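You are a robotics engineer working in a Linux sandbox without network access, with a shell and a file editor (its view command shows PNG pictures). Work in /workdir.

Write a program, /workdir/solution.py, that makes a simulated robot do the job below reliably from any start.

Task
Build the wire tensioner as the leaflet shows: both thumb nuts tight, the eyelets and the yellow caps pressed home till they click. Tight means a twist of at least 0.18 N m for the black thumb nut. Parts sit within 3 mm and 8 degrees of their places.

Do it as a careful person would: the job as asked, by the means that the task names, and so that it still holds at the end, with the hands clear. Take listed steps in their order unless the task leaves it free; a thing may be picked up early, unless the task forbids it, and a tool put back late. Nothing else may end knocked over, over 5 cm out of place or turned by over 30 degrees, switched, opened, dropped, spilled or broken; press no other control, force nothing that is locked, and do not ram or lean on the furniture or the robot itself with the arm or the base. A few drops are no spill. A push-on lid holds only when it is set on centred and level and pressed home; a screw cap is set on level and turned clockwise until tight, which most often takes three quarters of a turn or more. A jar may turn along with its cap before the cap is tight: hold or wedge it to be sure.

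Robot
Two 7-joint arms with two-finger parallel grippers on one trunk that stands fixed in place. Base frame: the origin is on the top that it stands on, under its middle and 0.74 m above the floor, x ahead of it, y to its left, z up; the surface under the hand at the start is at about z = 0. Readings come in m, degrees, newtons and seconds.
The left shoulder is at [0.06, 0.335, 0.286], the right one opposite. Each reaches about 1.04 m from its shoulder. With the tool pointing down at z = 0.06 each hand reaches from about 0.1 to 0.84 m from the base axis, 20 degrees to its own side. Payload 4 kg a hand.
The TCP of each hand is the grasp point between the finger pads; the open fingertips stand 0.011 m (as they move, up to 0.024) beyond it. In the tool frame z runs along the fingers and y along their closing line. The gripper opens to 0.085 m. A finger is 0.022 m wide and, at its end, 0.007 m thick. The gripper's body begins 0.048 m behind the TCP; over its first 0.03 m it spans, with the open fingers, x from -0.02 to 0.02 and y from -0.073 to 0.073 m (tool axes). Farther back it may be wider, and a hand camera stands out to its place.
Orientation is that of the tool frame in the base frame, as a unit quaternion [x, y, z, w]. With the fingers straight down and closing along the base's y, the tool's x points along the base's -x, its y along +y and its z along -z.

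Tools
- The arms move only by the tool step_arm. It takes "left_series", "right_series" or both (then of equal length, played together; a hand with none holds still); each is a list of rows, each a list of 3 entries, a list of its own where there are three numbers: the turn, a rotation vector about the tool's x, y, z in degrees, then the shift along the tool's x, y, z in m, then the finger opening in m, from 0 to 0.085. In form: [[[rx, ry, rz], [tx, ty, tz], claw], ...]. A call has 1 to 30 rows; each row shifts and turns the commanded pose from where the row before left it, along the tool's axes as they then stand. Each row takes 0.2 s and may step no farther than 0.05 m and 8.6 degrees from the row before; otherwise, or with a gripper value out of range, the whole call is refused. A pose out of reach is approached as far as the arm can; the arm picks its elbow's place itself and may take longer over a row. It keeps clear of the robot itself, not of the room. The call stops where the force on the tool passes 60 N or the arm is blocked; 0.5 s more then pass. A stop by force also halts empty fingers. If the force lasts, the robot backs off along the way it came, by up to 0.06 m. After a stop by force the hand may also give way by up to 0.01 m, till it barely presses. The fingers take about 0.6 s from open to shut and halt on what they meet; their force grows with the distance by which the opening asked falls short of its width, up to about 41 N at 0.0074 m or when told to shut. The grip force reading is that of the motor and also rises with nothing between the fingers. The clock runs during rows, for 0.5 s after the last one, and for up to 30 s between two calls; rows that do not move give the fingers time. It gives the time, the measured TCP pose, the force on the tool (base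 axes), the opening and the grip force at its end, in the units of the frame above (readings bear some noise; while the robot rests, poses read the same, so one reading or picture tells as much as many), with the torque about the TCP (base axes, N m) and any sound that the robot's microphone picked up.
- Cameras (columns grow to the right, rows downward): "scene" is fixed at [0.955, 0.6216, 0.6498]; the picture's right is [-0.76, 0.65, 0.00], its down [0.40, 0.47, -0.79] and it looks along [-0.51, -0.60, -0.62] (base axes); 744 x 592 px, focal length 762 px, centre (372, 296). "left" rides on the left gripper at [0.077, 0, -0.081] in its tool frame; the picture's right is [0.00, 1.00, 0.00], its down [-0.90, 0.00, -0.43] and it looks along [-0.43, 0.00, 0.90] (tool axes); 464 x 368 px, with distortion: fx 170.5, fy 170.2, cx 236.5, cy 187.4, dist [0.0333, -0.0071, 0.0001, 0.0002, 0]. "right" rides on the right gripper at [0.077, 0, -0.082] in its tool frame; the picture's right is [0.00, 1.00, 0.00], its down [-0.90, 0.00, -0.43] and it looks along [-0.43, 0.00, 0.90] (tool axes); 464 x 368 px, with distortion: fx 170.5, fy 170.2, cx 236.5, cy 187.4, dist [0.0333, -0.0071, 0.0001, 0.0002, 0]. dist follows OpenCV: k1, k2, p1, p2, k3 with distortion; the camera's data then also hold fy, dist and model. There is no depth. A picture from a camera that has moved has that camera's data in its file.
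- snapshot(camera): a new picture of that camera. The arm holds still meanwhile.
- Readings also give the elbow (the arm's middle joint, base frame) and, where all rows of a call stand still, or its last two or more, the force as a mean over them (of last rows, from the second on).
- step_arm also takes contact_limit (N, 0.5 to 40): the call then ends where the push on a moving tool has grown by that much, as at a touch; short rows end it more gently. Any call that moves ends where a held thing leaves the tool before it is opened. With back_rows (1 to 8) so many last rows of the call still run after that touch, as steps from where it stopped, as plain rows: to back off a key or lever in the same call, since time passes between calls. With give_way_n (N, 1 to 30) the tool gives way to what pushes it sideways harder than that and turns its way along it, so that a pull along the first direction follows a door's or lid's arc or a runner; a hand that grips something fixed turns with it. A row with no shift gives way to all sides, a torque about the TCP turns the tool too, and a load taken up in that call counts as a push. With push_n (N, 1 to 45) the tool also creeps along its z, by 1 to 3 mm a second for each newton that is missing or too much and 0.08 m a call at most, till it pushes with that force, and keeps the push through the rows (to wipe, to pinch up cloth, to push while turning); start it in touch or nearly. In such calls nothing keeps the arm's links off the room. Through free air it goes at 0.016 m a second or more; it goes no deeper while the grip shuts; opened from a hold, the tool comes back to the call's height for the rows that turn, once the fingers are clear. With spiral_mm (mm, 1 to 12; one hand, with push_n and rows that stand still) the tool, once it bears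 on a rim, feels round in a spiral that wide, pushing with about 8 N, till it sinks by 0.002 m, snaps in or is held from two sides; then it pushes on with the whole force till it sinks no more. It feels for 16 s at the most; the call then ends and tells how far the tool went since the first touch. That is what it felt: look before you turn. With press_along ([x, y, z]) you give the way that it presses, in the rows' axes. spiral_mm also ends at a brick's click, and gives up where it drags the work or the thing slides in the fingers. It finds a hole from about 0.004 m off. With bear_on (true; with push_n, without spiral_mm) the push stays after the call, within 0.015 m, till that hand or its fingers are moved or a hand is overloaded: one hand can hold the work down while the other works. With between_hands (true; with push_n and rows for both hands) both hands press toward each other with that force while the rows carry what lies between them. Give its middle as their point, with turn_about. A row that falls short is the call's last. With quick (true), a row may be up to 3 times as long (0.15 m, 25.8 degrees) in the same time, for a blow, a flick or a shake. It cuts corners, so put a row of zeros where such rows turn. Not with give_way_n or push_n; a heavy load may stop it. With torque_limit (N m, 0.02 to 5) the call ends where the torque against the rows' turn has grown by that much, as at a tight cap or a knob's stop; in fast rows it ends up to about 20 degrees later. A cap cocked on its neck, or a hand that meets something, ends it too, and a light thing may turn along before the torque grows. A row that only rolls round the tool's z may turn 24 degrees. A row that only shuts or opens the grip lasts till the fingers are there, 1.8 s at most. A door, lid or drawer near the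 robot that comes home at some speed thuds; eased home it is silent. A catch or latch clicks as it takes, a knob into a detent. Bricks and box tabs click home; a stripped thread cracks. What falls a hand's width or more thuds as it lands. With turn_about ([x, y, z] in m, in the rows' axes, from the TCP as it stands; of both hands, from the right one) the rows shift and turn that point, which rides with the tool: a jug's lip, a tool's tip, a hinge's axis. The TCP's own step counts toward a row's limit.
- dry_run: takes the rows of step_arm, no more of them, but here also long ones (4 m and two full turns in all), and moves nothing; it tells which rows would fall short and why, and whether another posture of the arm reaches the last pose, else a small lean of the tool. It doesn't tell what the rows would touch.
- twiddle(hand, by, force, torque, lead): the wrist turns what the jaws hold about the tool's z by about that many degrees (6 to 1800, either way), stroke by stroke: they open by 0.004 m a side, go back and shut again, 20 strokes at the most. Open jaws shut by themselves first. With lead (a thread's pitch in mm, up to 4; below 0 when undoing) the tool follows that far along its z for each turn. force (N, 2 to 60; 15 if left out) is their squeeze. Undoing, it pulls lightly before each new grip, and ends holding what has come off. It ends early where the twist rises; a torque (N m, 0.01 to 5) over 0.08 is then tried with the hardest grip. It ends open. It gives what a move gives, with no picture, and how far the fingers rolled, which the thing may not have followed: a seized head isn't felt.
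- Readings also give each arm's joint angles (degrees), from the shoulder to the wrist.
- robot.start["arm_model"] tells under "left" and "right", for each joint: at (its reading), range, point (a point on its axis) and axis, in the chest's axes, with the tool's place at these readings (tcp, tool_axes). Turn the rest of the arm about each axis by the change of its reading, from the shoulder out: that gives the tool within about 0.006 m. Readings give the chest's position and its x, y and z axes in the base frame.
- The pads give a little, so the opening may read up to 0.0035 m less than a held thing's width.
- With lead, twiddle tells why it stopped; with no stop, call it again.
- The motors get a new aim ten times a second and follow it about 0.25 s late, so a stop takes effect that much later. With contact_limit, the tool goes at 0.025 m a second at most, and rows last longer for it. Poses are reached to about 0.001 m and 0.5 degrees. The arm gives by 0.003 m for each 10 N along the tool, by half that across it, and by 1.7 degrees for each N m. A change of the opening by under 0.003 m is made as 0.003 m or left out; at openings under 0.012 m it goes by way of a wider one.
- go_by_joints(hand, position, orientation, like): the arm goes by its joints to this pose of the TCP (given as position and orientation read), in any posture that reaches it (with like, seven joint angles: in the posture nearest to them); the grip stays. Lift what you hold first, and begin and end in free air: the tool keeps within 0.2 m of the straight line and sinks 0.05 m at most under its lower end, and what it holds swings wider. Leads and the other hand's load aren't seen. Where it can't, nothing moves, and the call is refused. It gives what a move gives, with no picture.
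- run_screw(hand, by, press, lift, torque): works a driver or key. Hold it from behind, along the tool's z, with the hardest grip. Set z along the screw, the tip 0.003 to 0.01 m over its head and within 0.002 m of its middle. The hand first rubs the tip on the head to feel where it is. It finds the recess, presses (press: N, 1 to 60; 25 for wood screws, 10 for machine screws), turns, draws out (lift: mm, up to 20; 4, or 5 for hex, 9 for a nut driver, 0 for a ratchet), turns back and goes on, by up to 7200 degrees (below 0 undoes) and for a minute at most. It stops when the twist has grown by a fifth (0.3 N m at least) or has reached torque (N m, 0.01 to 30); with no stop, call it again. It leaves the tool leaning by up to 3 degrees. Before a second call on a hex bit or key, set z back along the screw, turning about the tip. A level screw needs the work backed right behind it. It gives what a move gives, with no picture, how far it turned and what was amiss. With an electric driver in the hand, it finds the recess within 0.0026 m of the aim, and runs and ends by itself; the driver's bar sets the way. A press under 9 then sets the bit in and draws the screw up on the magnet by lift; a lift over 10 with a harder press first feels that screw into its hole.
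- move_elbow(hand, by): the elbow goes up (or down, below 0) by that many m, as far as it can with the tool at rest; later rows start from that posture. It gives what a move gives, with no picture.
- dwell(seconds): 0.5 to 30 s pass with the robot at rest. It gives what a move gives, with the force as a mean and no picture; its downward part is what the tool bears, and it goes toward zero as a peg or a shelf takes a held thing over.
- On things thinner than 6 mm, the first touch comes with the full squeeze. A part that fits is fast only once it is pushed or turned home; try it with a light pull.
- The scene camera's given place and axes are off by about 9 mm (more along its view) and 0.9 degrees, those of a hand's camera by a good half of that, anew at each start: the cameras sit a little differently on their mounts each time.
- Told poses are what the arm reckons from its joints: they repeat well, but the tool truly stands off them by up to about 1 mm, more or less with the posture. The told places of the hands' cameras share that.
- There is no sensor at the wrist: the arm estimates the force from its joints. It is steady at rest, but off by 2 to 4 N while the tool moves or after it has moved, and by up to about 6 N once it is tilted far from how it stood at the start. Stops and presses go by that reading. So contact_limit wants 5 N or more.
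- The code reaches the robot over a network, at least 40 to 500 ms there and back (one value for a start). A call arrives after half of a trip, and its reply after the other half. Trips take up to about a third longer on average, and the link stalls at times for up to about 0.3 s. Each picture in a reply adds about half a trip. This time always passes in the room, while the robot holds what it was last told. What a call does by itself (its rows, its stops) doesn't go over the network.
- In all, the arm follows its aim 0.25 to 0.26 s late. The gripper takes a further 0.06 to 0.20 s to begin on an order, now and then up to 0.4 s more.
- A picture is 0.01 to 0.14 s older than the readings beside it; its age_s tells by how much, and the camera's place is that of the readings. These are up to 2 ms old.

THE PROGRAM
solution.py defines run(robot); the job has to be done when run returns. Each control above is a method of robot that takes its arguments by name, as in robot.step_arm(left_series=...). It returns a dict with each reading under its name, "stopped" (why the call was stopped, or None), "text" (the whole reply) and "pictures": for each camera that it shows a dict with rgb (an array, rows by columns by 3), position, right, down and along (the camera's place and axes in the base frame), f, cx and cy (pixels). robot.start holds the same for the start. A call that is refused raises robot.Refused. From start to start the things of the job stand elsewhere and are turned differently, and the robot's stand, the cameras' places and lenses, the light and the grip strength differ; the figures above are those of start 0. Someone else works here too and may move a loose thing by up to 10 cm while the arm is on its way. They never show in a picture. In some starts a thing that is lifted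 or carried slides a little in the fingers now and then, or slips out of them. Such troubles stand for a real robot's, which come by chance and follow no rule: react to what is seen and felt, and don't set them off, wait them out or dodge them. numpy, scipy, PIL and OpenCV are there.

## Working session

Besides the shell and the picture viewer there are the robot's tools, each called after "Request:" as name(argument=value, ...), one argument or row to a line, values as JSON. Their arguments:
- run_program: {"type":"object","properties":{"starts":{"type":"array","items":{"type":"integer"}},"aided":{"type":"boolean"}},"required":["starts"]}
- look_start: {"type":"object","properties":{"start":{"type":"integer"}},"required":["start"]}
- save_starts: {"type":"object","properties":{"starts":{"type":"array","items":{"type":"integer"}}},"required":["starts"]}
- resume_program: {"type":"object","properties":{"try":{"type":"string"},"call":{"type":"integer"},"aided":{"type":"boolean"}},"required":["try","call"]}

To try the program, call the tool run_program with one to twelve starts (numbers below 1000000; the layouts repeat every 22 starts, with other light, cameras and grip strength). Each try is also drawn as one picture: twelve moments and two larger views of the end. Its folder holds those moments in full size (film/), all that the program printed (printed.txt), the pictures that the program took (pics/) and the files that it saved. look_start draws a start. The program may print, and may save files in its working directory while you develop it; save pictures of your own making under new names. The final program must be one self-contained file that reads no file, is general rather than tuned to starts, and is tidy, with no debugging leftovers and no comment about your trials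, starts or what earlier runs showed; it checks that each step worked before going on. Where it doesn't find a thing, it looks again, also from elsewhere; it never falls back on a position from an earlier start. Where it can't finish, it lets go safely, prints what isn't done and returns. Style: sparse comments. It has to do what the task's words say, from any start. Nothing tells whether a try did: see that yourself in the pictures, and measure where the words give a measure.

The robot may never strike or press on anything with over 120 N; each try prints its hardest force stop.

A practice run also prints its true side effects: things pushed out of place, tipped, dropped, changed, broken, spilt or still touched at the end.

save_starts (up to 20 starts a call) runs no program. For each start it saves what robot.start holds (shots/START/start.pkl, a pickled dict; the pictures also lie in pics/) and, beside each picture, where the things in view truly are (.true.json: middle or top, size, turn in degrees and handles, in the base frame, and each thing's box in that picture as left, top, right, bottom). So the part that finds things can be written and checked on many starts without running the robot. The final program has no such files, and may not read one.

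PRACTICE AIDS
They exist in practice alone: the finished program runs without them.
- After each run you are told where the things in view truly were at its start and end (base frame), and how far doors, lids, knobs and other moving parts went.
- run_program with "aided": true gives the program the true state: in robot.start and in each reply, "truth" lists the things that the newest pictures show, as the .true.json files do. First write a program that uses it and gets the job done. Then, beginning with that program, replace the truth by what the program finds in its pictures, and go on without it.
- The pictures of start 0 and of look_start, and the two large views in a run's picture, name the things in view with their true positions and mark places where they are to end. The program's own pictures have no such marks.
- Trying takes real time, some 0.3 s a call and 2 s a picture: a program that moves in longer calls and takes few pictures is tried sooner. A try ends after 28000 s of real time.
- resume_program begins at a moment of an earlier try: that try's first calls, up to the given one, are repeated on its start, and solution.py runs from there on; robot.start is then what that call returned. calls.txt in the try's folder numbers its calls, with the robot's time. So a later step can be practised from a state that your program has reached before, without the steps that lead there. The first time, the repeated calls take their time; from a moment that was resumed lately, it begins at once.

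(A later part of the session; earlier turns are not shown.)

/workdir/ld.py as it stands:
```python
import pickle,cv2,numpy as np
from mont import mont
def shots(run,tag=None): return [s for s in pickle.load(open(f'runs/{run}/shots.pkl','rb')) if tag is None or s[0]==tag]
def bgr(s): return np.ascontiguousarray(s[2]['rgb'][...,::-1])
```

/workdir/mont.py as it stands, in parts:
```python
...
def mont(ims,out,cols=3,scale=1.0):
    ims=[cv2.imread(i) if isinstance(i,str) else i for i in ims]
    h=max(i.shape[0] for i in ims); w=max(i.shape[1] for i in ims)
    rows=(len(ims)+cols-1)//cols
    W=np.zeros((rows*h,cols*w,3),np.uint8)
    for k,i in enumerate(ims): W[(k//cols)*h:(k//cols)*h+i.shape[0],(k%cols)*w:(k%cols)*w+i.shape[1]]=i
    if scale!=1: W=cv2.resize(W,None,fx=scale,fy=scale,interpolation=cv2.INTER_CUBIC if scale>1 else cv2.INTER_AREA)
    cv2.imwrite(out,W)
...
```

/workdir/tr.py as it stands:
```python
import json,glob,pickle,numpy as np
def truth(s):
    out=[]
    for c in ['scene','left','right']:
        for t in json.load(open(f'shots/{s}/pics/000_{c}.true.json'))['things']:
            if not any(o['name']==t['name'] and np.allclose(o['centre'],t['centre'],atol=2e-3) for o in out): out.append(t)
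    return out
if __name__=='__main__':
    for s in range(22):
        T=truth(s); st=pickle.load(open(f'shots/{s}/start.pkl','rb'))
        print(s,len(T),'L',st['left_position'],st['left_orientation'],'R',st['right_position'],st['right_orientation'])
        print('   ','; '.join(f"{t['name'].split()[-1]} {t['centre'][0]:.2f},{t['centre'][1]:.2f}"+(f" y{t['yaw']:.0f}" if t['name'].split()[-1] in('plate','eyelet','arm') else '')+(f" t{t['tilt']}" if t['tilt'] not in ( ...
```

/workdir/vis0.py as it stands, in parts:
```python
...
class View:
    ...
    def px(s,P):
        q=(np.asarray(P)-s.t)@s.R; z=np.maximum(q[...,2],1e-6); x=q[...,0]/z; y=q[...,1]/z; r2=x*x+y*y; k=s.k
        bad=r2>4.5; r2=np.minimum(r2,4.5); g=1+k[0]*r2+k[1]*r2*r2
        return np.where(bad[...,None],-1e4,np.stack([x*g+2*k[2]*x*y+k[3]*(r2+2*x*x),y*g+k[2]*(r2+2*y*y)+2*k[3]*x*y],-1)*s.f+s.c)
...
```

View /workdir/start0/pics/000_scene.png

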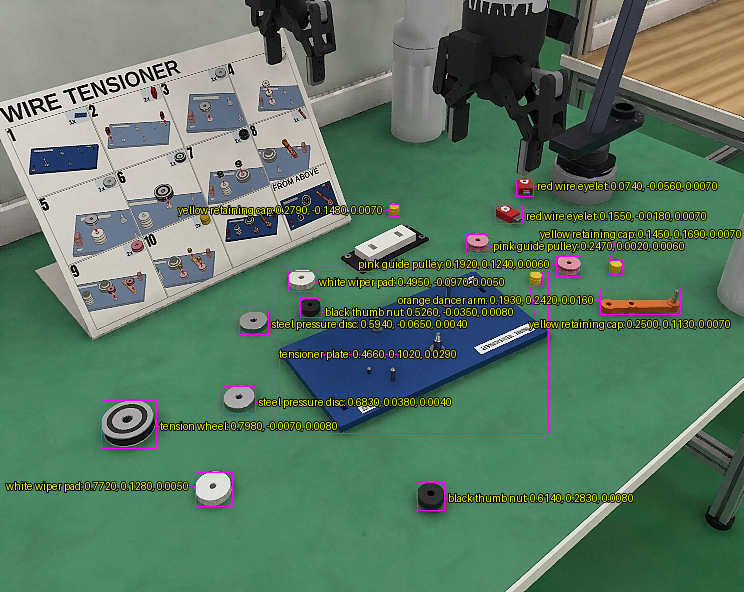

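```bash
cd /workdir && python tr.py && cat mont.py && cat am.py && ls v | head -50 && ls runs
```

```text
0 16 L [0.4308, 0.163, 0.2892] [0.0, 1.0, 0.0, 0.001] R [0.421, -0.1845, 0.2654] [0.0, 1.0, 0.0, 0.0]
    plate 0.47,0.10 y-9; disc 0.68,0.04; pad 0.49,-0.10; pad 0.77,0.13; disc 0.59,-0.07; wheel 0.80,-0.01; arm 0.19,0.24 y140; pulley 0.25,0.00; pulley 0.19,0.12; nut 0.61,0.28; nut 0.53,-0.04; cap 0.14,0.17; cap 0.25,0.11; cap 0.28,-0.15; eyelet 0.07,-0.06 y48; eyelet 0.15,-0.02 y91
1 16 L [0.5376, 0.4158, 0.2733] [0.001, 1.0, -0.001, 0.001] R [0.3765, 0.0018, 0.3011] [0.001, 1.0, 0.001, 0.0]
    plate 0.29,0.10 y-90; disc 0.43,0.18; pad 0.12,0.13; pad 0.49,0.40; disc 0.09,0.20; wheel 0.22,0.34; arm 0.23,-0.27 y177; pulley 0.44,-0.28; pulley 0.47,-0.14; nut 0.33,0.30; nut 0.40,0.32; cap 0.28,-0.12; cap 0.49,0.09; cap 0.11,0.05; eyelet 0.45,0.20 y45 t60; eyelet 0.43,-0.21 y58
2 16 L [0.369, 0.0731, 0.3278] [-0.001, 1.0, 0.0, 0.001] R [0.4121, -0.2049, 0.3354] [0.0, 1.0, 0.001, 0.001]
    plate 0.55,-0.06 y0; disc 0.36,-0.03; pad 0.33,-0.11; pad 0.48,-0.18; disc 0.47,-0.29; wheel 0.49,0.14; arm 0.73,0.14 y96; pulley 0.63,0.17; pulley 0.83,0.04; nut 0.31,0.03; nut 0.26,0.02; cap 0.60,-0.20; cap 0.53,0.07; cap 0.76,-0.21; eyelet 0.69,-0.19 y-171; eyelet 0.79,-0.07 y-25
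3 16 L [0.44, 0.3201, 0.3185] [-0.001, 1.0, -0.001, 0.001] R [0.5186, -0.1627, 0.2431] [0.001, 1.0, 0.0, 0.0]
    plate 0.29,0.00 y-90; disc 0.32,0.24; pad 0.40,0.21; pad 0.49,-0.02; disc 0.26,0.26; wheel 0.46,0.14; arm 0.18,-0.30 y99; pulley 0.42,-0.01; pulley 0.34,-0.32; nut 0.14,-0.00; nut 0.16,0.10; cap 0.37,-0.25; cap 0.40,-0.13; cap 0.27,-0.30; eyelet 0.42,0.06 y99; eyelet 0.52,-0.24 y160
4 16 L [0.5208, 0.1545, 0.2399] [0.001, 1.0, 0.0, 0.0] R [0.4981, -0.2176, 0.2983] [0.001, 1.0, 0.0, 0.001]
    plate 0.29,0.00 y-90; disc 0.42,0.36; pad 0.16,0.31; pad 0.26,0.32; disc 0.19,0.21; wheel 0.51,0.15; arm 0.11,0.03 y-121; pulley 0.12,-0.16; pulley 0.47,0.01; nut 0.17,0.14; nut 0.37,-0.22; cap 0.28,-0.31; cap 0.40,-0.27; eyelet 0.18,0.08 y102; eyelet 0.44,-0.19 y174; leaflet 0.68,-0.12
5 16 L [0.5225, 0.149, 0.2413] [0.001, 1.0, 0.0, 0.0] R [0.4728, -0.2685, 0.2651] [0.001, 1.0, 0.0, 0.0]
    plate 0.29,-0.10 y-90; disc 0.42,0.05; pad 0.28,0.30; pad 0.11,0.08; disc 0.52,-0.13; wheel 0.34,0.15; arm 0.19,-0.34 y-107; pulley 0.43,-0.04; pulley 0.41,-0.30; nut 0.17,-0.04; nut 0.44,0.18; cap 0.49,-0.36; cap 0.14,-0.15; cap 0.52,-0.23; eyelet 0.51,0.01 y15; eyelet 0.16,-0.11 y-1
6 16 L [0.4275, 0.3359, 0.3335] [-0.001, 1.0, 0.0, 0.001] R [0.3732, -0.0443, 0.2923] [0.0, 1.0, 0.0, 0.0]
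    plate 0.30,-0.02 y-102; disc 0.35,0.29; pad 0.15,0.13; pad 0.29,0.35; disc 0.48,0.23; wheel 0.40,0.37; arm 0.21,-0.29 y-156; pulley 0.15,-0.04; pulley 0.46,-0.15; nut 0.53,0.22; nut 0.28,0.25; cap 0.50,0.02; cap 0.53,-0.02; cap 0.35,-0.31; eyelet 0.46,-0.23 y-56; eyelet 0.51,-0.09 y20
7 16 L [0.4003, 0.2261, 0.3099] [0.0, 1.0, 0.0, 0.0] R [0.4237, -0.179, 0.2695] [0.0, 1.0, 0.0, 0.0]
    plate 0.45,0.22 y-45; disc 0.56,-0.03; pad 0.72,0.12; pad 0.72,-0.02; disc 0.80,0.20; wheel 0.27,-0.15; arm 0.16,0.03 y-65; pulley 0.43,-0.00; pulley 0.17,-0.08; nut 0.65,0.04; nut 0.56,-0.12; cap 0.09,0.01; cap 0.22,-0.01; cap 0.40,-0.13; eyelet 0.49,-0.12 y-4; eyelet 0.51,-0.06 y17
8 16 L [0.4652, 0.2806, 0.2384] [0.002, 1.0, 0.001, 0.001] R [0.4522, -0.0825, 0.2894] [0.0, 1.0, 0.001, 0.001]
    plate 0.24,0.15 y-90; disc 0.04,0.23; pad 0.17,0.38; pad 0.30,0.42; disc 0.37,0.18; wheel 0.38,0.45; arm 0.29,-0.10 y123; pulley 0.28,-0.24; pulley 0.06,-0.09; nut 0.49,0.17; nut 0.42,-0.06; cap 0.46,0.11; cap 0.43,0.18; cap 0.34,0.14; eyelet 0.08,0.12 y-114; eyelet 0.16,-0.07 y-120
9 16 L [0.4029, 0.3661, 0.3432] [-0.001, 1.0, -0.001, 0.002] R [0.455, -0.068, 0.2694] [0.0, 1.0, 0.0, 0.0]
    plate 0.24,0.10 y-90; disc 0.18,0.30; pad 0.47,0.16; pad 0.21,0.46; disc 0.24,0.34; wheel 0.34,0.34; arm 0.11,0.10 y-105; pulley 0.38,-0.21; pulley 0.39,0.09; nut 0.48,0.33; nut 0.48,0.04; cap 0.41,0.20; cap 0.25,-0.16; eyelet 0.10,0.01 y110; eyelet 0.18,-0.11 y-103; leaflet 0.64,0.13
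10 16 L [0.4954, 0.2226, 0.2445] [0.0, 1.0, 0.0, 0.0] R [0.4363, -0.143, 0.2505] [-0.004, 1.0, -0.001, 0.001]
    plate 0.55,-0.06 y0; disc 0.45,-0.27; pad 0.54,-0.22; pad 0.45,0.09; disc 0.34,0.15; wheel 0.32,0.01; arm 0.74,-0.23 y-9; pulley 0.57,0.16; pulley 0.91,-0.01; nut 0.64,0.17; nut 0.22,0.02; cap 0.83,0.12; cap 0.64,-0.20; cap 0.74,0.11; eyelet 0.55,0.08 y-111; eyelet 0.75,-0.11 y83
11 16 L [0.4648, 0.2816, 0.2858] [0.001, 1.0, 0.0, 0.0] R [0.4439, -0.1187, 0.278] [-0.001, 1.0, -0.001, 0.001]
    plate 0.45,0.06 y180; disc 0.51,-0.15; pad 0.68,0.06; pad 0.66,-0.08; disc 0.70,0.21; wheel 0.55,-0.08; arm 0.16,0.17 y-150; pulley 0.25,0.09; pulley 0.19,0.00; nut 0.75,0.01; nut 0.82,0.10; cap 0.25,-0.06; cap 0.33,0.24; cap 0.39,0.16; eyelet 0.43,0.22 y111; eyelet 0.63,-0.16 y51
12 16 L [0.4759, 0.2626, 0.2443] [0.001, 1.0, 0.002, 0.002] R [0.4481, -0.103, 0.2575] [0.001, 1.0, 0.0, 0.0]
    plate 0.23,0.06 y174; disc 0.01,0.19; pad 0.38,0.26; disc 0.31,0.22; wheel 0.29,0.34; arm 0.02,-0.20 y-3; pulley 0.17,-0.14; pulley 0.41,-0.18; nut 0.17,0.33; nut 0.26,-0.11; cap 0.09,-0.12; cap 0.27,-0.33; cap 0.20,-0.07; eyelet 0.39,-0.36 y180; eyelet 0.45,-0.04 y171; leaflet 0.59,0.10
13 16 L [0.4417, 0.1285, 0.266] [0.001, 1.0, 0.0, 0.0] R [0.5258, -0.3471, 0.2628] [-0.001, 1.0, 0.0, 0.001]
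    plate 0.29,-0.05 y-90; disc 0.45,-0.01; pad 0.30,0.23; pad 0.49,0.20; disc 0.30,0.30; wheel 0.38,0.29; arm 0.19,-0.42 y89; pulley 0.34,-0.32; pulley 0.04,-0.15; nut 0.09,0.13; nut 0.42,0.11; cap 0.52,-0.23; cap 0.15,-0.26; eyelet 0.50,-0.30 y-151; eyelet 0.15,0.06 y-32; leaflet 0.67,-0.04
14 16 L [0.4435, 0.1219, 0.2861] [0.0, 1.0, 0.0, 0.0] R [0.4306, -0.1617, 0.2908] [-0.001, 1.0, -0.001, 0.001]
    plate 0.45,-0.06 y0; disc 0.15,0.11; pad 0.38,0.06; pad 0.42,0.14; disc 0.19,-0.16; wheel 0.21,0.02; arm 0.72,-0.27 y44; pulley 0.52,0.17; pulley 0.72,0.04; nut 0.26,0.12; nut 0.43,-0.21; cap 0.61,0.13; cap 0.44,0.05; cap 0.89,0.05; eyelet 0.71,0.17 y87; eyelet 0.36,0.11 y-32
15 15 L [0.3878, 0.5725, 0.3482] [0.0, 1.0, 0.0, 0.0] R [0.3734, 0.0467, 0.243] [0.0, 1.0, 0.0, 0.0]
    plate 0.16,0.12 y86; disc 0.19,0.37; disc 0.29,0.44; wheel 0.36,0.11; arm 0.05,-0.16 y-138; pulley 0.35,-0.10; pulley 0.23,-0.12; nut -0.04,0.32; nut 0.31,0.20; cap 0.37,0.01; cap 0.33,-0.18; cap 0.27,0.10; eyelet 0.16,-0.09 y-40; eyelet 0.31,0.26 y-128; leaflet 0.52,0.11
16 16 L [0.4225, 0.1818, 0.3221] [0.0, 1.0, 0.0, 0.0] R [0.4364, -0.1459, 0.298] [-0.001, 1.0, 0.0, 0.0]
    plate 0.45,0.17 y-11; disc 0.76,0.16; pad 0.84,0.18; pad 0.54,-0.03; disc 0.44,-0.02; wheel 0.72,0.01; arm 0.07,0.11 y-122; pulley 0.29,-0.03; pulley 0.15,0.12; nut 0.52,-0.09; nut 0.74,-0.08; cap 0.40,-0.15; cap 0.27,0.04; cap 0.20,-0.05; eyelet 0.60,-0.11 y47; eyelet 0.61,0.01 y71
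17 16 L [0.4096, 0.2092, 0.3253] [0.0, 1.0, 0.0, 0.001] R [0.5041, -0.2029, 0.2823] [0.0, 1.0, 0.0, 0.0]
    plate 0.54,-0.17 y-143; disc 0.55,0.02; pad 0.40,0.07; pad 0.29,-0.24; disc 0.34,0.11; wheel 0.28,-0.11; arm 0.76,-0.23 y60; pulley 0.52,0.15; pulley 0.84,-0.17; nut 0.45,0.17; nut 0.34,0.06; cap 0.76,0.20; cap 0.46,0.06; cap 0.75,-0.12; eyelet 0.62,0.03 y-14; eyelet 0.93,0.08 y-90
18 16 L [0.5313, 0.4055, 0.3058] [0.001, 1.0, 0.0, 0.0] R [0.4374, -0.1417, 0.2565] [0.0, 1.0, 0.0, 0.0]
    plate 0.29,0.05 y-90; disc 0.52,0.10; pad 0.37,0.39; pad 0.16,0.34; disc 0.18,0.23; wheel 0.46,0.29; arm 0.18,-0.30 y103; pulley 0.10,-0.06; pulley 0.15,0.05; nut 0.22,0.41; nut 0.07,0.10; cap 0.18,0.09; cap 0.20,-0.20; cap 0.45,-0.17; eyelet 0.46,0.02 y0 t101; eyelet 0.34,-0.14 y40
19 16 L [0.5432, -0.0022, 0.3137] [0.0, 1.0, 0.0, 0.0] R [0.5196, -0.5239, 0.2476] [0.0, 1.0, -0.001, 0.0]
    plate 0.55,-0.06 y0; disc 0.23,-0.05; pad 0.42,0.07; pad 0.37,0.16; disc 0.42,-0.19; wheel 0.52,0.08; arm 0.75,-0.09 y99; pulley 0.57,-0.23; pulley 0.72,0.16; nut 0.56,0.18; nut 0.45,-0.28; cap 0.50,-0.21; cap 0.84,0.05; cap 0.81,-0.23; eyelet 0.81,-0.08 y91; eyelet 0.26,0.03 y-159
20 16 L [0.4023, 0.2227, 0.3391] [0.0, 1.0, 0.0, -0.001] R [0.4857, -0.2454, 0.3214] [0.001, 1.0, 0.0, 0.001]
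    plate 0.45,-0.06 y0; disc 0.23,-0.14; pad 0.44,-0.23; pad 0.41,0.10; disc 0.33,0.17; wheel 0.21,0.02; arm 0.67,-0.07 y-80; pulley 0.80,-0.22; pulley 0.83,-0.04; nut 0.33,0.06; nut 0.40,0.17; cap 0.60,0.15; cap 0.68,0.15; cap 0.48,0.15; eyelet 0.64,-0.21 y153; eyelet 0.73,-0.01 y173
21 16 L [0.4726, 0.2684, 0.2643] [0.0, 1.0, 0.0, 0.0] R [0.4374, -0.1411, 0.3424] [0.0, 1.0, 0.0, 0.0]
    plate 0.29,0.05 y-90; disc 0.20,0.38; pad 0.41,0.31; pad 0.44,0.39; disc 0.42,0.20; wheel 0.51,-0.01; arm 0.18,-0.15 y-21; pulley 0.16,0.15; pulley 0.11,-0.02; nut 0.11,0.18; nut 0.52,-0.14; cap 0.37,-0.30; cap 0.12,0.04; cap 0.49,-0.35; eyelet 0.36,-0.18 y75; eyelet 0.18,-0.27 y-19
import sys,cv2,numpy as np
def mont(ims,out,cols=3,scale=1.0):
    ims=[cv2.imread(i) if isinstance(i,str) else i for i in ims]
    h=max(i.shape[0] for i in ims); w=max(i.shape[1] for i in ims)
    rows=(len(ims)+cols-1)//cols
    W=np.zeros((rows*h,cols*w,3),np.uint8)
    for k,i in enumerate(ims): W[(k//cols)*h:(k//cols)*h+i.shape[0],(k%cols)*w:(k%cols)*w+i.shape[1]]=i
    if scale!=1: W=cv2.resize(W,None,fx=scale,fy=scale,interpolation=cv2.INTER_CUBIC if scale>1 else cv2.INTER_AREA)
    cv2.imwrite(out,W)
if __name__=='__main__':
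    mont(sys.argv[4:],sys.argv[1],int(sys.argv[2]),float(sys.argv[3]))
AM={'left': {'at': [-41.04, 39.06, -84.52, 91.49, 39.05, 85.4, 134.44], 'range': [[-175.0, 175.0], [-126.0, 126.0], [-175.0, 175.0], [2.0, 145.0], [-175.0, 175.0], [-117.0, 117.0], [-175.0, 175.0]], 'point': [[0.06, 0.33, -0.1283], [0.0565, 0.3341, 0.0], [0.1523, 0.4259, 0.1634], [0.2489, 0.5092, 0.3308], [0.3909, 0.357, 0.318], [0.4646, 0.2814, 0.3095], [0.4646, 0.2814, 0.1421]], 'axis': [[0.0, 0.0, -1.0], [-0.6566, 0.7543, 0.0], [0.4753, 0.4137, 0.7765], [0.5204, 0.5795, -0.6272], [0.6969, -0.7127, -0.0803], [0.715, 0.6991, 0.001], [0.0007, 0.0007, -1.0]], 'slides': [False, False, False, False, False, False, False], 'tcp': [0.4647, 0.2815, 0.0], 'tool_axes': [[-1.0, 0.0015, -0.0007], [0.0015, 1.0, 0.0007], [0.0007, 0.0007, -1.0]]}, 'right': {'at': [4.16, 23.28, -36.01, 87.45, 14.14, 73.88, 138.2], 'range': [[-175.0, 175.0], [-126.0, 126.0], [-175.0, 175.0], [2.0, 145.0], [-175.0, 175.0], [-117.0, 117.0], [-175.0, 175.0]], 'point': [[0.06, -0.33, -0.1283], [0.0604, -0.3354, 0.0], [0.1438, -0.3357, 0.1933], [0.2229, -0.3248, 0.388], [0.3682, -0.1863, 0.3314], [0.4438, -0.1182, 0.3019], [0.4439, -0.1185, 0.1345]], 'axis': [[0.0, 0.0, 1.0], [-0.0726, 0.9974, 0.0], [-0.3942, -0.0287, -0.9186], [-0.5974, 0.7676, 0.2324], [-0.7153, -0.641, 0.2785], [-0.6679, 0.7443, -0.0023], [-0.0009, 0.0023, 1.0]], 'slides': [False, False, False, False, False, False, False], 'tcp': [0.444, -0.1188, -0.0076], 'tool_axes': [[-1.0, -0.0018, -0.0009], [-0.0018, 1.0, -0.0023], [0.0009, -0.0023, -1.0]]}}
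a.png
b.png
sheet0.png
sheet1.png
sheet2.png
sheet3.png
003_start11
004_start11
005_start11
006_start11
007_start11
008_start11
009_start11
009_start33
009_start55
009_start77
010_start11
010_start33
010_start55
```

```bash
cd /workdir && python mont.py v/a.png 3 1.0 shots/0/pics/000_left.png shots/0/pics/000_right.png shots/1/pics/000_left.png shots/1/pics/000_right.png shots/8/pics/000_left.png shots/8/pics/000_right.png shots/12/pics/000_right.png shots/17/pics/000_left.png shots/18/pics/000_right.png && python - <<'E'
from ld import *
for r in ['004_start11','005_start11','006_start11','007_start11','008_start11']:
    try: print(r,[(s[0],s[1][0]) for s in shots(r)])
    except Exception as e: print(r,e)
E
```

```text
004_start11 [('', 'l'), ('plate', 'l'), ('post', 'l'), ('eyelet', 'l'), ('closed', 'l'), ('arm', 'l'), ('', 's')]
005_start11 [('leaf', 'r'), ('leaf', 'r'), ('leaf', 'r'), ('leaf', 'r'), ('leaf', 'r'), ('leaf', 'r'), ('plate', 'l'), ('plate', 'l'), ('plate', 'l'), ('plate', 'l'), ('plate', 'l'), ('plate', 'l'), ('plate', 'l'), ('plate', 'l'), ('plate', 'l'), ('plate', 'l'), ('plate', 'l'), ('plate', 'l'), ('plate', 'l'), ('plate', 'l'), ('plate', 'l'), ('mast', 'l'), ('mast', 'l'), ('', 's')]
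006_start11 [('g0', 's'), ('g0', 's'), ('g0', 's'), ('g40', 's'), ('g85', 's'), ('eyelet_h', 'l'), ('eyelet', 's'), ('eyelet', 's'), ('cap_h', 'l'), ('cap', 's'), ('cap', 's'), ('nut_h', 'l'), ('nut', 's'), ('nut', 's'), ('pulley_h', 'l'), ('pulley', 's'), ('pulley', 's'), ('wheel_h', 'l'), ('wheel', 's'), ('wheel', 's'), ('arm_h', 'l'), ('arm', 's'), ('arm', 's')]
007_start11 [('e', 'l'), ('e', 'l'), ('e', 'l'), ('e', 'l'), ('e', 'l'), ('e', 'l'), ('e', 'l'), ('e', 'l'), ('d', 'l'), ('d', 'l'), ('d', 'l'), ('d', 'l')]
008_start11 [('wheel', 'l'), ('nut', 'l'), ('nut', 'l'), ('pulley', 'l'), ('cap', 'l'), ('cap', 'l')]
```

View /workdir/v/a.png

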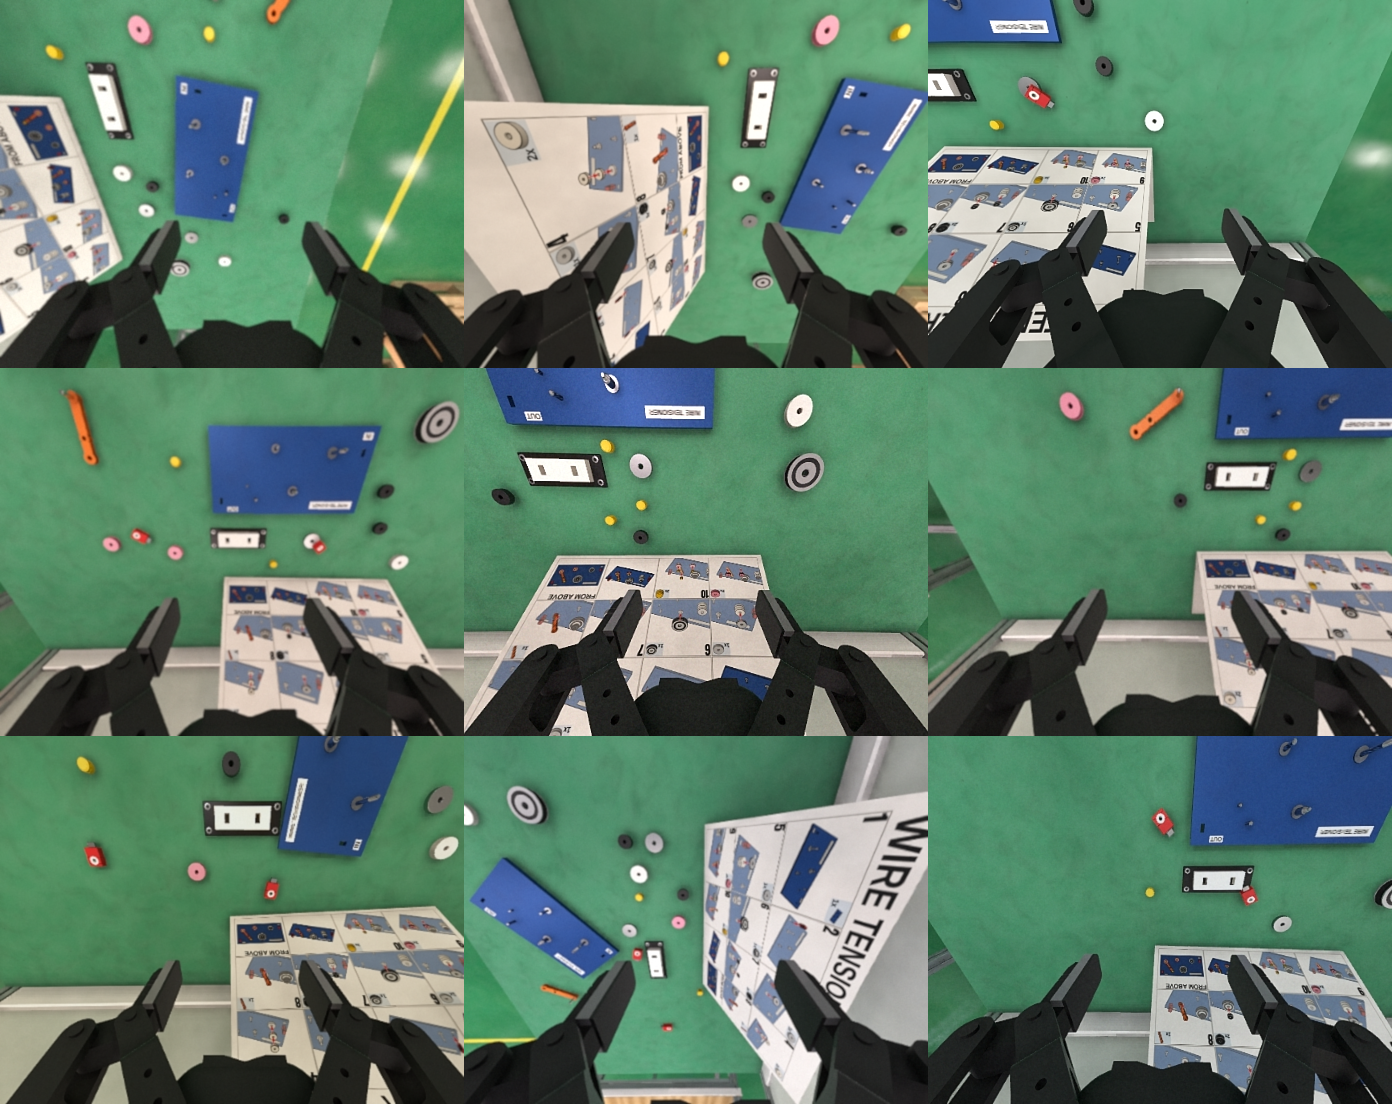

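```bash
cd /workdir && python - <<'E'
import pickle,numpy as np
for s in range(40):
    st=pickle.load(open(f'shots/{s}/start.pkl','rb'))
    print(s,*[np.round(st[h+'_joint angles']).astype(int).tolist() for h in('left','right')],np.round(st['left_elbow'],2),np.round(st['right_elbow'],2),st['chest position'] if s<3 else '')
print(st.keys())
E
cut -c1-330 runs/007_start11/printed.txt | head -40
```

```text
0 [0, 17, -32, 92, 10, 73, 146] [-13, 19, -46, 98, 15, 69, 143] [0.18 0.34 0.69] [ 0.19 -0.37  0.68] [0.0, -0.0001, 0.2857]
1 [18, 30, 47, 81, -22, 78, -151] [46, 21, -1, 81, 0, 78, 134] [0.27 0.27 0.65] [ 0.17 -0.23  0.68] [0.0001, -0.0001, 0.2859]
2 [23, 14, -22, 87, 5, 79, 135] [-28, 18, -64, 90, 16, 82, 143] [0.15 0.3  0.69] [ 0.17 -0.4   0.69] [0.0001, -0.0001, 0.2858]
3 [-52, 34, -88, 92, 34, 88, 142] [-6, 34, -43, 82, 23, 74, 141] [0.2  0.52 0.64] [ 0.29 -0.36  0.64] 
4 [-4, 34, -42, 81, 23, 74, 140] [-22, 33, -62, 82, 29, 83, 140] [0.29 0.35 0.64] [ 0.26 -0.42  0.64] 
5 [2, 32, -33, 80, 18, 73, 144] [-36, 35, -74, 92, 34, 79, 138] [0.28 0.33 0.64] [ 0.25 -0.48  0.63] 
6 [-56, 34, -92, 91, 34, 90, 144] [37, 17, -7, 89, 2, 74, 136] [0.18 0.53 0.64] [ 0.16 -0.26  0.69] 
7 [-40, 24, -80, 97, 24, 80, 136] [-13, 20, -48, 96, 16, 70, 142] [0.18 0.45 0.67] [ 0.19 -0.37  0.68] 
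8 [-39, 38, -76, 97, 38, 76, 136] [14, 25, -28, 81, 12, 77, 138] [0.25 0.5  0.62] [ 0.23 -0.29  0.67] 
9 [110, -37, 74, 97, 36, 94, 143] [18, 26, -23, 82, 10, 74, 137] [0.16 0.56 0.63] [ 0.24 -0.28  0.66] 
10 [-7, 25, -30, 90, 13, 68, 154] [-1, 23, -38, 94, 15, 68, 140] [0.23 0.36 0.67] [ 0.22 -0.34  0.68] 
11 [-41, 39, -84, 92, 39, 85, 134] [4, 23, -36, 88, 14, 74, 138] [0.25 0.51 0.62] [ 0.22 -0.32  0.67] 
12 [-14, 22, -32, 95, 13, 66, 159] [10, 25, -30, 88, 13, 71, 138] [0.21 0.37 0.68] [ 0.23 -0.31  0.67] 
13 [6, 22, -30, 91, 11, 71, 142] [34, 31, 59, 86, -27, 78, -153] [0.21 0.32 0.68] [ 0.25 -0.21  0.64] 
14 [3, 23, -38, 87, 14, 75, 138] [-7, 20, -43, 91, 14, 74, 142] [0.22 0.33 0.68] [ 0.2  -0.35  0.68] 
15 [-21, 13, 20, 84, -5, 83, -138] [49, 28, -1, 82, 0, 70, 129] [0.15 0.37 0.69] [ 0.19 -0.19  0.66] 
16 [2, 13, -25, 90, 6, 78, 152] [-1, 20, -38, 88, 12, 76, 142] [0.15 0.33 0.7 ] [ 0.2  -0.34  0.68] 
17 [-4, 10, -28, 93, 5, 78, 156] [-16, 31, -53, 82, 25, 79, 142] [0.13 0.34 0.7 ] [ 0.26 -0.4   0.65] 
18 [23, 29, 54, 78, -24, 84, -150] [0, 22, -37, 93, 14, 69, 140] [0.26 0.26 0.65] [ 0.22 -0.34  0.68] 
19 [31, 41, -8, 46, 5, 93, 143] [0, 31, 38, 81, -19, 74, -141] [0.3  0.19 0.6 ] [ 0.28 -0.34  0.64] 
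20 [5, 7, -14, 93, 2, 80, 161] [-29, 30, -66, 82, 28, 85, 143] [0.11 0.33 0.7 ] [ 0.24 -0.44  0.65] 
21 [-20, 22, -39, 93, 14, 70, 158] [0, 19, -38, 81, 12, 84, 143] [0.2  0.39 0.68] [ 0.19 -0.34  0.68] 
22 [-4, 13, -30, 92, 7, 77, 152] [-16, 16, -49, 92, 12, 77, 146] [0.15 0.34 0.7 ] [ 0.17 -0.37  0.69] 
23 [24, 21, 56, 100, -18, 69, -143] [43, 21, -2, 88, 1, 71, 135] [0.2  0.27 0.68] [ 0.17 -0.23  0.68] 
24 [16, 24, -25, 81, 10, 77, 139] [-34, 43, -67, 81, 39, 81, 147] [0.23 0.29 0.67] [ 0.29 -0.49  0.6 ] 
25 [-39, 32, -73, 92, 31, 80, 143] [1, 24, -39, 92, 16, 69, 137] [0.22 0.47 0.65] [ 0.23 -0.34  0.67] 
26 [-20, 30, -54, 87, 25, 75, 144] [-21, 31, -55, 88, 26, 75, 143] [0.25 0.41 0.65] [ 0.26 -0.42  0.65] 
27 [-1, 24, -41, 94, 17, 68, 137] [-14, 17, -47, 91, 13, 77, 145] [0.23 0.34 0.67] [ 0.17 -0.37  0.69] 
28 [-38, 33, -72, 94, 32, 77, 141] [34, 17, -10, 89, 3, 74, 135] [0.23 0.48 0.64] [ 0.16 -0.27  0.69] 
29 [-23, 43, -66, 79, 39, 82, 138] [0, 21, -40, 84, 14, 80, 140] [0.32 0.45 0.6 ] [ 0.21 -0.34  0.68] 
30 [14, 23, 35, 87, -14, 74, -157] [3, 22, -37, 82, 13, 80, 139] [0.23 0.3  0.67] [ 0.22 -0.33  0.68] 
31 [19, 36, 55, 79, -30, 80, -144] [9, 25, -30, 90, 13, 68, 138] [0.3  0.26 0.62] [ 0.23 -0.31  0.67] 
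32 [-3, 17, -35, 91, 10, 75, 146] [-16, 16, -50, 88, 12, 82, 146] [0.18 0.34 0.69] [ 0.17 -0.37  0.69] 
33 [118, -28, 76, 102, 27, 86, 134] [0, 21, -39, 86, 14, 77, 140] [0.16 0.5  0.66] [ 0.21 -0.34  0.68] 
34 [-15, 16, -43, 100, 12, 69, 148] [12, 26, -29, 86, 13, 72, 137] [0.17 0.36 0.69] [ 0.24 -0.3   0.67] 
35 [17, 23, -22, 78, 8, 80, 141] [-42, 40, -85, 93, 40, 84, 134] [0.21 0.29 0.68] [ 0.25 -0.52  0.61] 
36 [-3, 21, -42, 84, 14, 81, 140] [-24, 36, -55, 84, 30, 75, 147] [0.2  0.34 0.68] [ 0.28 -0.44  0.63] 
37 [13, 13, 42, 94, -9, 77, -149] [52, 27, 2, 77, -1, 76, 130] [0.16 0.32 0.7 ] [ 0.18 -0.18  0.66] 
38 [-10, 16, -40, 95, 10, 73, 148] [1, 21, -38, 86, 13, 78, 140] [0.17 0.36 0.69] [ 0.21 -0.34  0.68] 
39 [-14, 28, -44, 87, 20, 73, 147] [2, 25, -38, 93, 16, 68, 137] [0.25 0.38 0.66] [ 0.23 -0.33  0.67] 
dict_keys(['stopped', 'text', 'time', 'left_position', 'left_orientation', 'left_ft_force', 'left_wrist_torque', 'left_opening', 'left_grasp_force', 'left_joint angles', 'left_elbow', 'right_position', 'right_orientation', 'right_ft_force', 'right_wrist_torque', 'right_opening', 'right_grasp_force', 'right_joint angles', 'right_elbow', 'chest position', 'chest axes', 'pictures', 'arm_model'])
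go right [ 0.2995 -0.2501  0.3002] err [-0.5 -0.1  0.2] [0.  0.  0.1] F [0.7, -1.2, -0.3] op 0.0851 0.0 T [0.32, 0.34, 0.08] t 2.1 
[[-0.21  0.93 -0.29]
 [ 0.54  0.36  0.76]
 [ 0.82  0.   -0.57]]
move left [0.4647 0.2816 0.2857] err [-0.1  0.  -0.1] [0. 0. 0.] F [-0.1, -0.1, 0.1] op 0.0396 0.1 T [0.02, -0.01, 0.01] t 3.3 
go left [0.4325 0.205  0.1049] err [0.  0.1 0.3] [0.  0.4 0. ] F [0.1, 2.5, 0.4] op 0.04 0.1 T [-0.11, -0.26, 0.11] t 19.4 
move left [0.4321 0.2051 0.0344] err [-0.4  0.2 -0.2] [ 0.1  0.3 -0. ] F [-0.5, 2.0, 0.5] op 0.04 0.0 T [0.05, -0.11, 0.19] t 20.6 
move left [0.4324 0.2052 0.0242] err [-0.1  0.3 -0.4] [-0.1  0.1  0. ] F [-1.0, 1.6, 0.4] op 0.0396 0.0 T [0.03, -0.3, 0.08] t 21.8 
move left [0.4324 0.2051 0.0245] err [-0.1  0.2 -0.1] [-0.1  0.1  0. ] F [-1.2, 1.4, 0.7] op 0.022 38.3 T [0.03, -0.3, 0.06] t 23.0 
move left [0.4321 0.2045 0.125 ] err [-0.4 -0.4  0.4] [-0.2  0.2  0.1] F [0.1, 1.7, 0.6] op 0.022 38.9 T [-0.11, -0.18, 0.15] t 24.4 
1.0
[[-0.82  0.    0.57]
 [ 0.    1.    0.  ]
 [-0.57  0.   -0.82]]
go left [0.5638 0.0883 0.1214] err [-0.  -0.4 -0. ] [-0.1 -0.  -0. ] F [-0.1, 1.2, -0.6] op 0.022 38.8 T [-0.36, -0.18, 0.22] t 30.2 
move left [0.5637 0.0891 0.0537] err [-0.1  0.4  0.3] [-0.1 -0.  -0. ] F [0.4, 1.2, -1.6] op 0.022 38.6 T [-0.3, 0.03, 0.2] t 31.2 
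[([0.581, 0.09, 0.036], -180.0, 6), ([0.627, -0.156, 0.007], 51.0, 90)]
move left [0.564  0.089  0.0496] err [ 0.2  0.3 10.2] [-0.1 -0.  -0. ] F [-0.1, 1.4, 1.1] op 0.022 38.4 T [-0.22, 0.2, 0.1] t 32.9 ['stopped in row 4 (left hand): TOUCH']
[([0.582, 0.09, 0.032], -180.0, 6), ([0.627, -0.156, 0.007], 51.0, 90)]
still left [0.5621 0.0892 0.0427] err [-1.9  0.2 -6.9] [ 0.  -5.1  0.6] F [1.6, 0.2, 0.6] op 0.022 38.9 T [-0.18, 0.16, 0.21] t 47.5 ['the left tool went since the first touch: [-0.0018, 0.0003, -0.0066]', 'stopped in row 8 (left hand): it sank and bears again, or is held from two sides; the commanded pose is now the measured on
[([0.581, 0.09, 0.027], -179.0, 1), ([0.627, -0.156, 0.007], 51.0, 90)]
still left [0.562  0.0885 0.0387] err [-0.1 -0.7 -4. ] [-0.1 -1.   0.2] F [-13.0, 5.2, 28.6] op 0.022 38.9 T [-0.08, -0.02, 0.25] t 49.8 ['heard: snap']
[([0.581, 0.09, 0.023], -179.0, 0), ([0.627, -0.156, 0.007], 51.0, 90)]
move left [0.5622 0.0884 0.0386] err [ 0.2 -0.1 -0.1] [-0.   0.1  0.1] F [0.9, 1.5, -1.1] op 0.04 0.1 T [-0.23, -0.03, 0.14] t 51.6 
move left [0.5672 0.0894 0.107 ] err [  3.4   0.7 -14.4] [-0.2  1.  -0.1] F [1.2, 0.7, -0.6] op 0.04 0.1 T [-0.34, 0.2, 0.27] t 52.9 
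[([0.581, 0.09, 0.023], -179.0, 0), ([0.627, -0.156, 0.007], 51.0, 90)]
move left [0.5674 0.089  0.1068] err [  3.6   0.3 -14.6] [-0.2  0.9  0.1] F [1.5, 0.8, -0.7] op 0.048 0.1 T [-0.35, 0.25, 0.27] t 54.1 
go left [0.6971 0.2062 0.114 ] err [-0.2  0.3 -0.2] [ 0.  -0.2  0. ] F [-0.4, 0.1, -0.1] op 0.048 0.0 T [0.04, -0.06, 0.1] t 59.5 
move left [0.6973 0.2062 0.0343] err [0.  0.3 0.1] [ 0.  -0.2 -0.1] F [-0.7, 0.7, 2.6] op 0.048 0.0 T [0.05, -0.19, 0.04] t 60.5 
move left [0.6971 0.2061 0.0244] err [-0.2  0.2  0.2] [ 0.  -0.2 -0.1] F [-0.1, -0.4, 2.0] op 0.048 0.0 T [0.23, -0.07, -0.02] t 61.7 
move left [0.6972 0.2062 0.0245] err [-0.1  0.3  0.3] [ 0.  -0.2 -0.1] F [-0.1, -0.3, 1.5] op 0.0361 38.7 T [0.21, -0.04, -0.02] t 63.4 
move left [0.6969 0.206  0.1145] err [-0.4  0.1  0.3] [ 0.  -0.1  0. ] F [-0.6, 0.2, -1.3] op 0.0361 38.7 T [0.02, -0.12, -0.08] t 64.4 
move left [0.524  0.0888 0.1004] err [-0.2 -0.   0.4] [ 0.1 -0.3  0. ] F [-0.1, 1.0, -0.2] op 0.0361 38.7 T [0.02, 0.03, -0.02] t 66.0 
move left [0.5239 0.0891 0.087 ] err [-0.3  0.3  0. ] [ 0.  -0.2  0. ] F [-0.6, 0.7, 0.8] op 0.0361 38.7 T [-0.06, 0.0, 0.11] t 66.7 
move left [0.5237 0.0896 0.0804] err [-0.5  0.8 43.4] [ 0.  -0.2 -0.1] F [-1.4, 0.2, 1.6] op 0.0361 38.4 T [0.03, -0.08, 0.09] t 68.3 ['stopped in row 4 (left hand): TOUCH']
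still left [0.5217 0.0902 0.0383] err [ -2.    0.6 -42.1] [-0.2 -1.   0.1] F [-0.6, 0.2, 0.9] op 0.0361 38.9 T [0.03, -0.2, -0.09] t 78.1 ['the left tool went since the first touch: [-0.0017, 0.0008, 0.0]', 'stopped in row 5 (left hand): it sank and bears again, or is held from two sides; the commanded pose is now the measured o
move left [0.5217 0.0902 0.0383] err [0. 0. 0.] [-0.1 -0.  -0. ] F [-0.2, 0.3, 0.8] op 0.0499 0.1 T [0.03, -0.21, -0.09] t 79.1 
move left [0.5246 0.0888 0.1007] err [ 0.4 -0.   0.7] [-0.1 -0.  -0. ] F [-1.0, -0.4, 0.5] op 0.0499 0.0 T [0.15, -0.14, -0.05] t 80.1 
[([0.514, -0.15, 0.004], -68.0, 0), ([0.523, 0.091, 0.018], -180.0, 0)]
move left [0.5246 0.089  0.1003] err [0.4 0.2 0.3] [0. 0. 0.] F [-0.5, -0.2, 0.4] op 0.0499 0.1 T [0.09, -0.07, -0.03] t 81.0 
```

```bash
cd /workdir && python - <<'E'
import pickle,numpy as np,cv2
from vis0 import *; from mont import mont
ims=[]
for s in [0,2,7,10,11,14,15,16,17,19,20,12,8,22,24,29]:
    st=pickle.load(open(f'shots/{s}/start.pkl','rb')); v=View(st['pictures']['scene'])
    c=v.px(np.array([0,0,.13]))
    im=cv2.copyMakeBorder(v.rgb[...,::-1].copy(),300,300,300,300,0)
    x,y=(c+300).astype(int); 
    if 90<x<1250 and 130<y<1050:
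        cr=im[y-130:y+110,x-90:x+90].copy(); cv2.putText(cr,f'{s} {v.t[0]:.1f},{v.t[1]:.1f}',(2,12),0,.4,(0,255,255),1); ims.append(cr)
mont(ims,'v/a.png',8,1.2)
E
```

```text
(no output)
```

View /workdir/v/a.png

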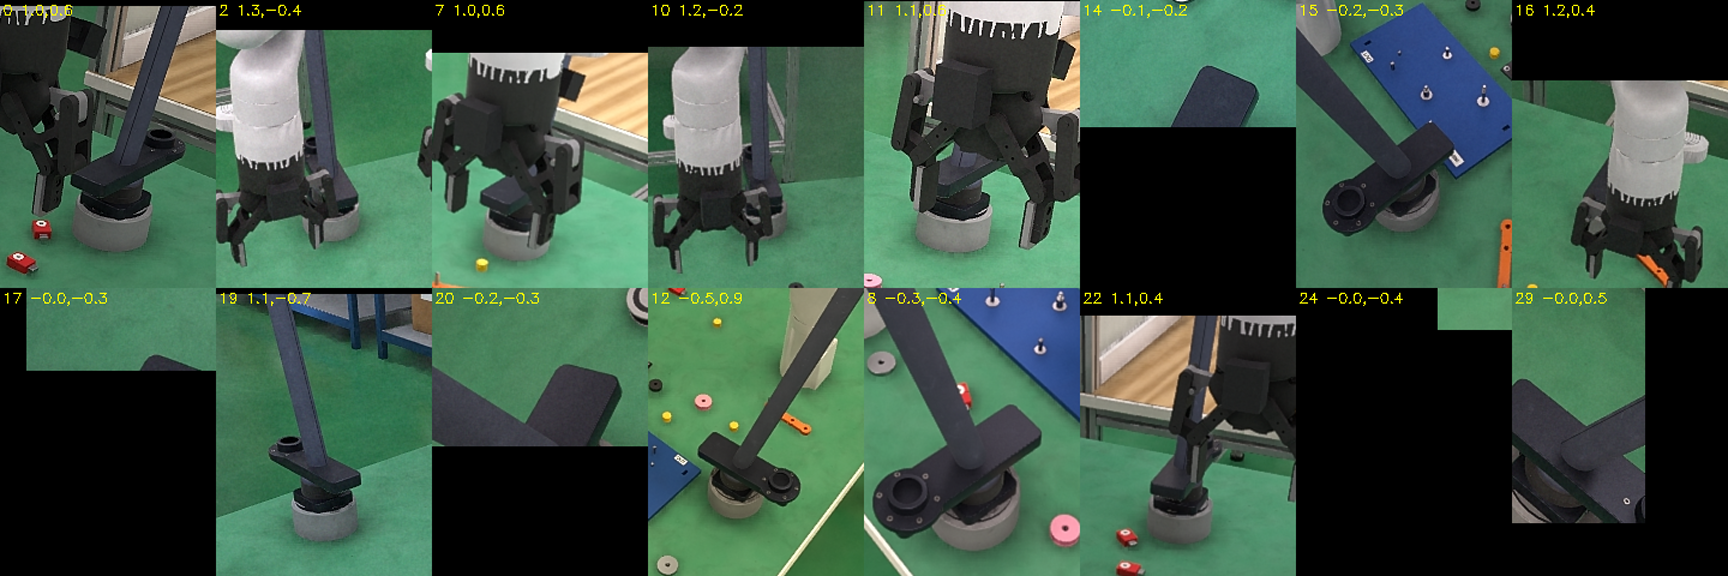

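```bash
cd /workdir && python - <<'E'
import pickle,numpy as np,cv2
from vis0 import *; from mont import mont
ims=[]
def line(im,v,P,col):
    uv=v.px(np.array(P)); cv2.polylines(im,[(uv*16).astype(np.int32)],False,col,1,cv2.LINE_AA,4)
for s in [0,15,19,12,8,10]:
    st=pickle.load(open(f'shots/{s}/start.pkl','rb')); v=View(st['pictures']['scene'])
    im=v.rgb[...,::-1].copy(); a=np.linspace(0,2*np.pi,30)
    for z in(0,.04): line(im,v,np.c_[.048*np.cos(a),.048*np.sin(a),0*a+z],(0,255,255))
    line(im,v,[[.06,.025,.105],[.06,-.025,.105],[-.11,-.025,.105],[-.11,.025,.105],[.06,.025,.105]],(0,0,255))
    for z in np.arange(.1,.8,.1): line(im,v,np.c_[.02*np.cos(a)-.015,.02*np.sin(a),0*a+z],(255,255,0))
    for sy in(-1,1):
        for z in(0,.15,.28): line(im,v,np.c_[.046*np.cos(a)+.06,.046*np.sin(a)+sy*.335,0*a+z],(255,0,255))
    ims.append(im)
mont(ims,'v/a.png',3,.85)
E
```

```text
(no output)
```

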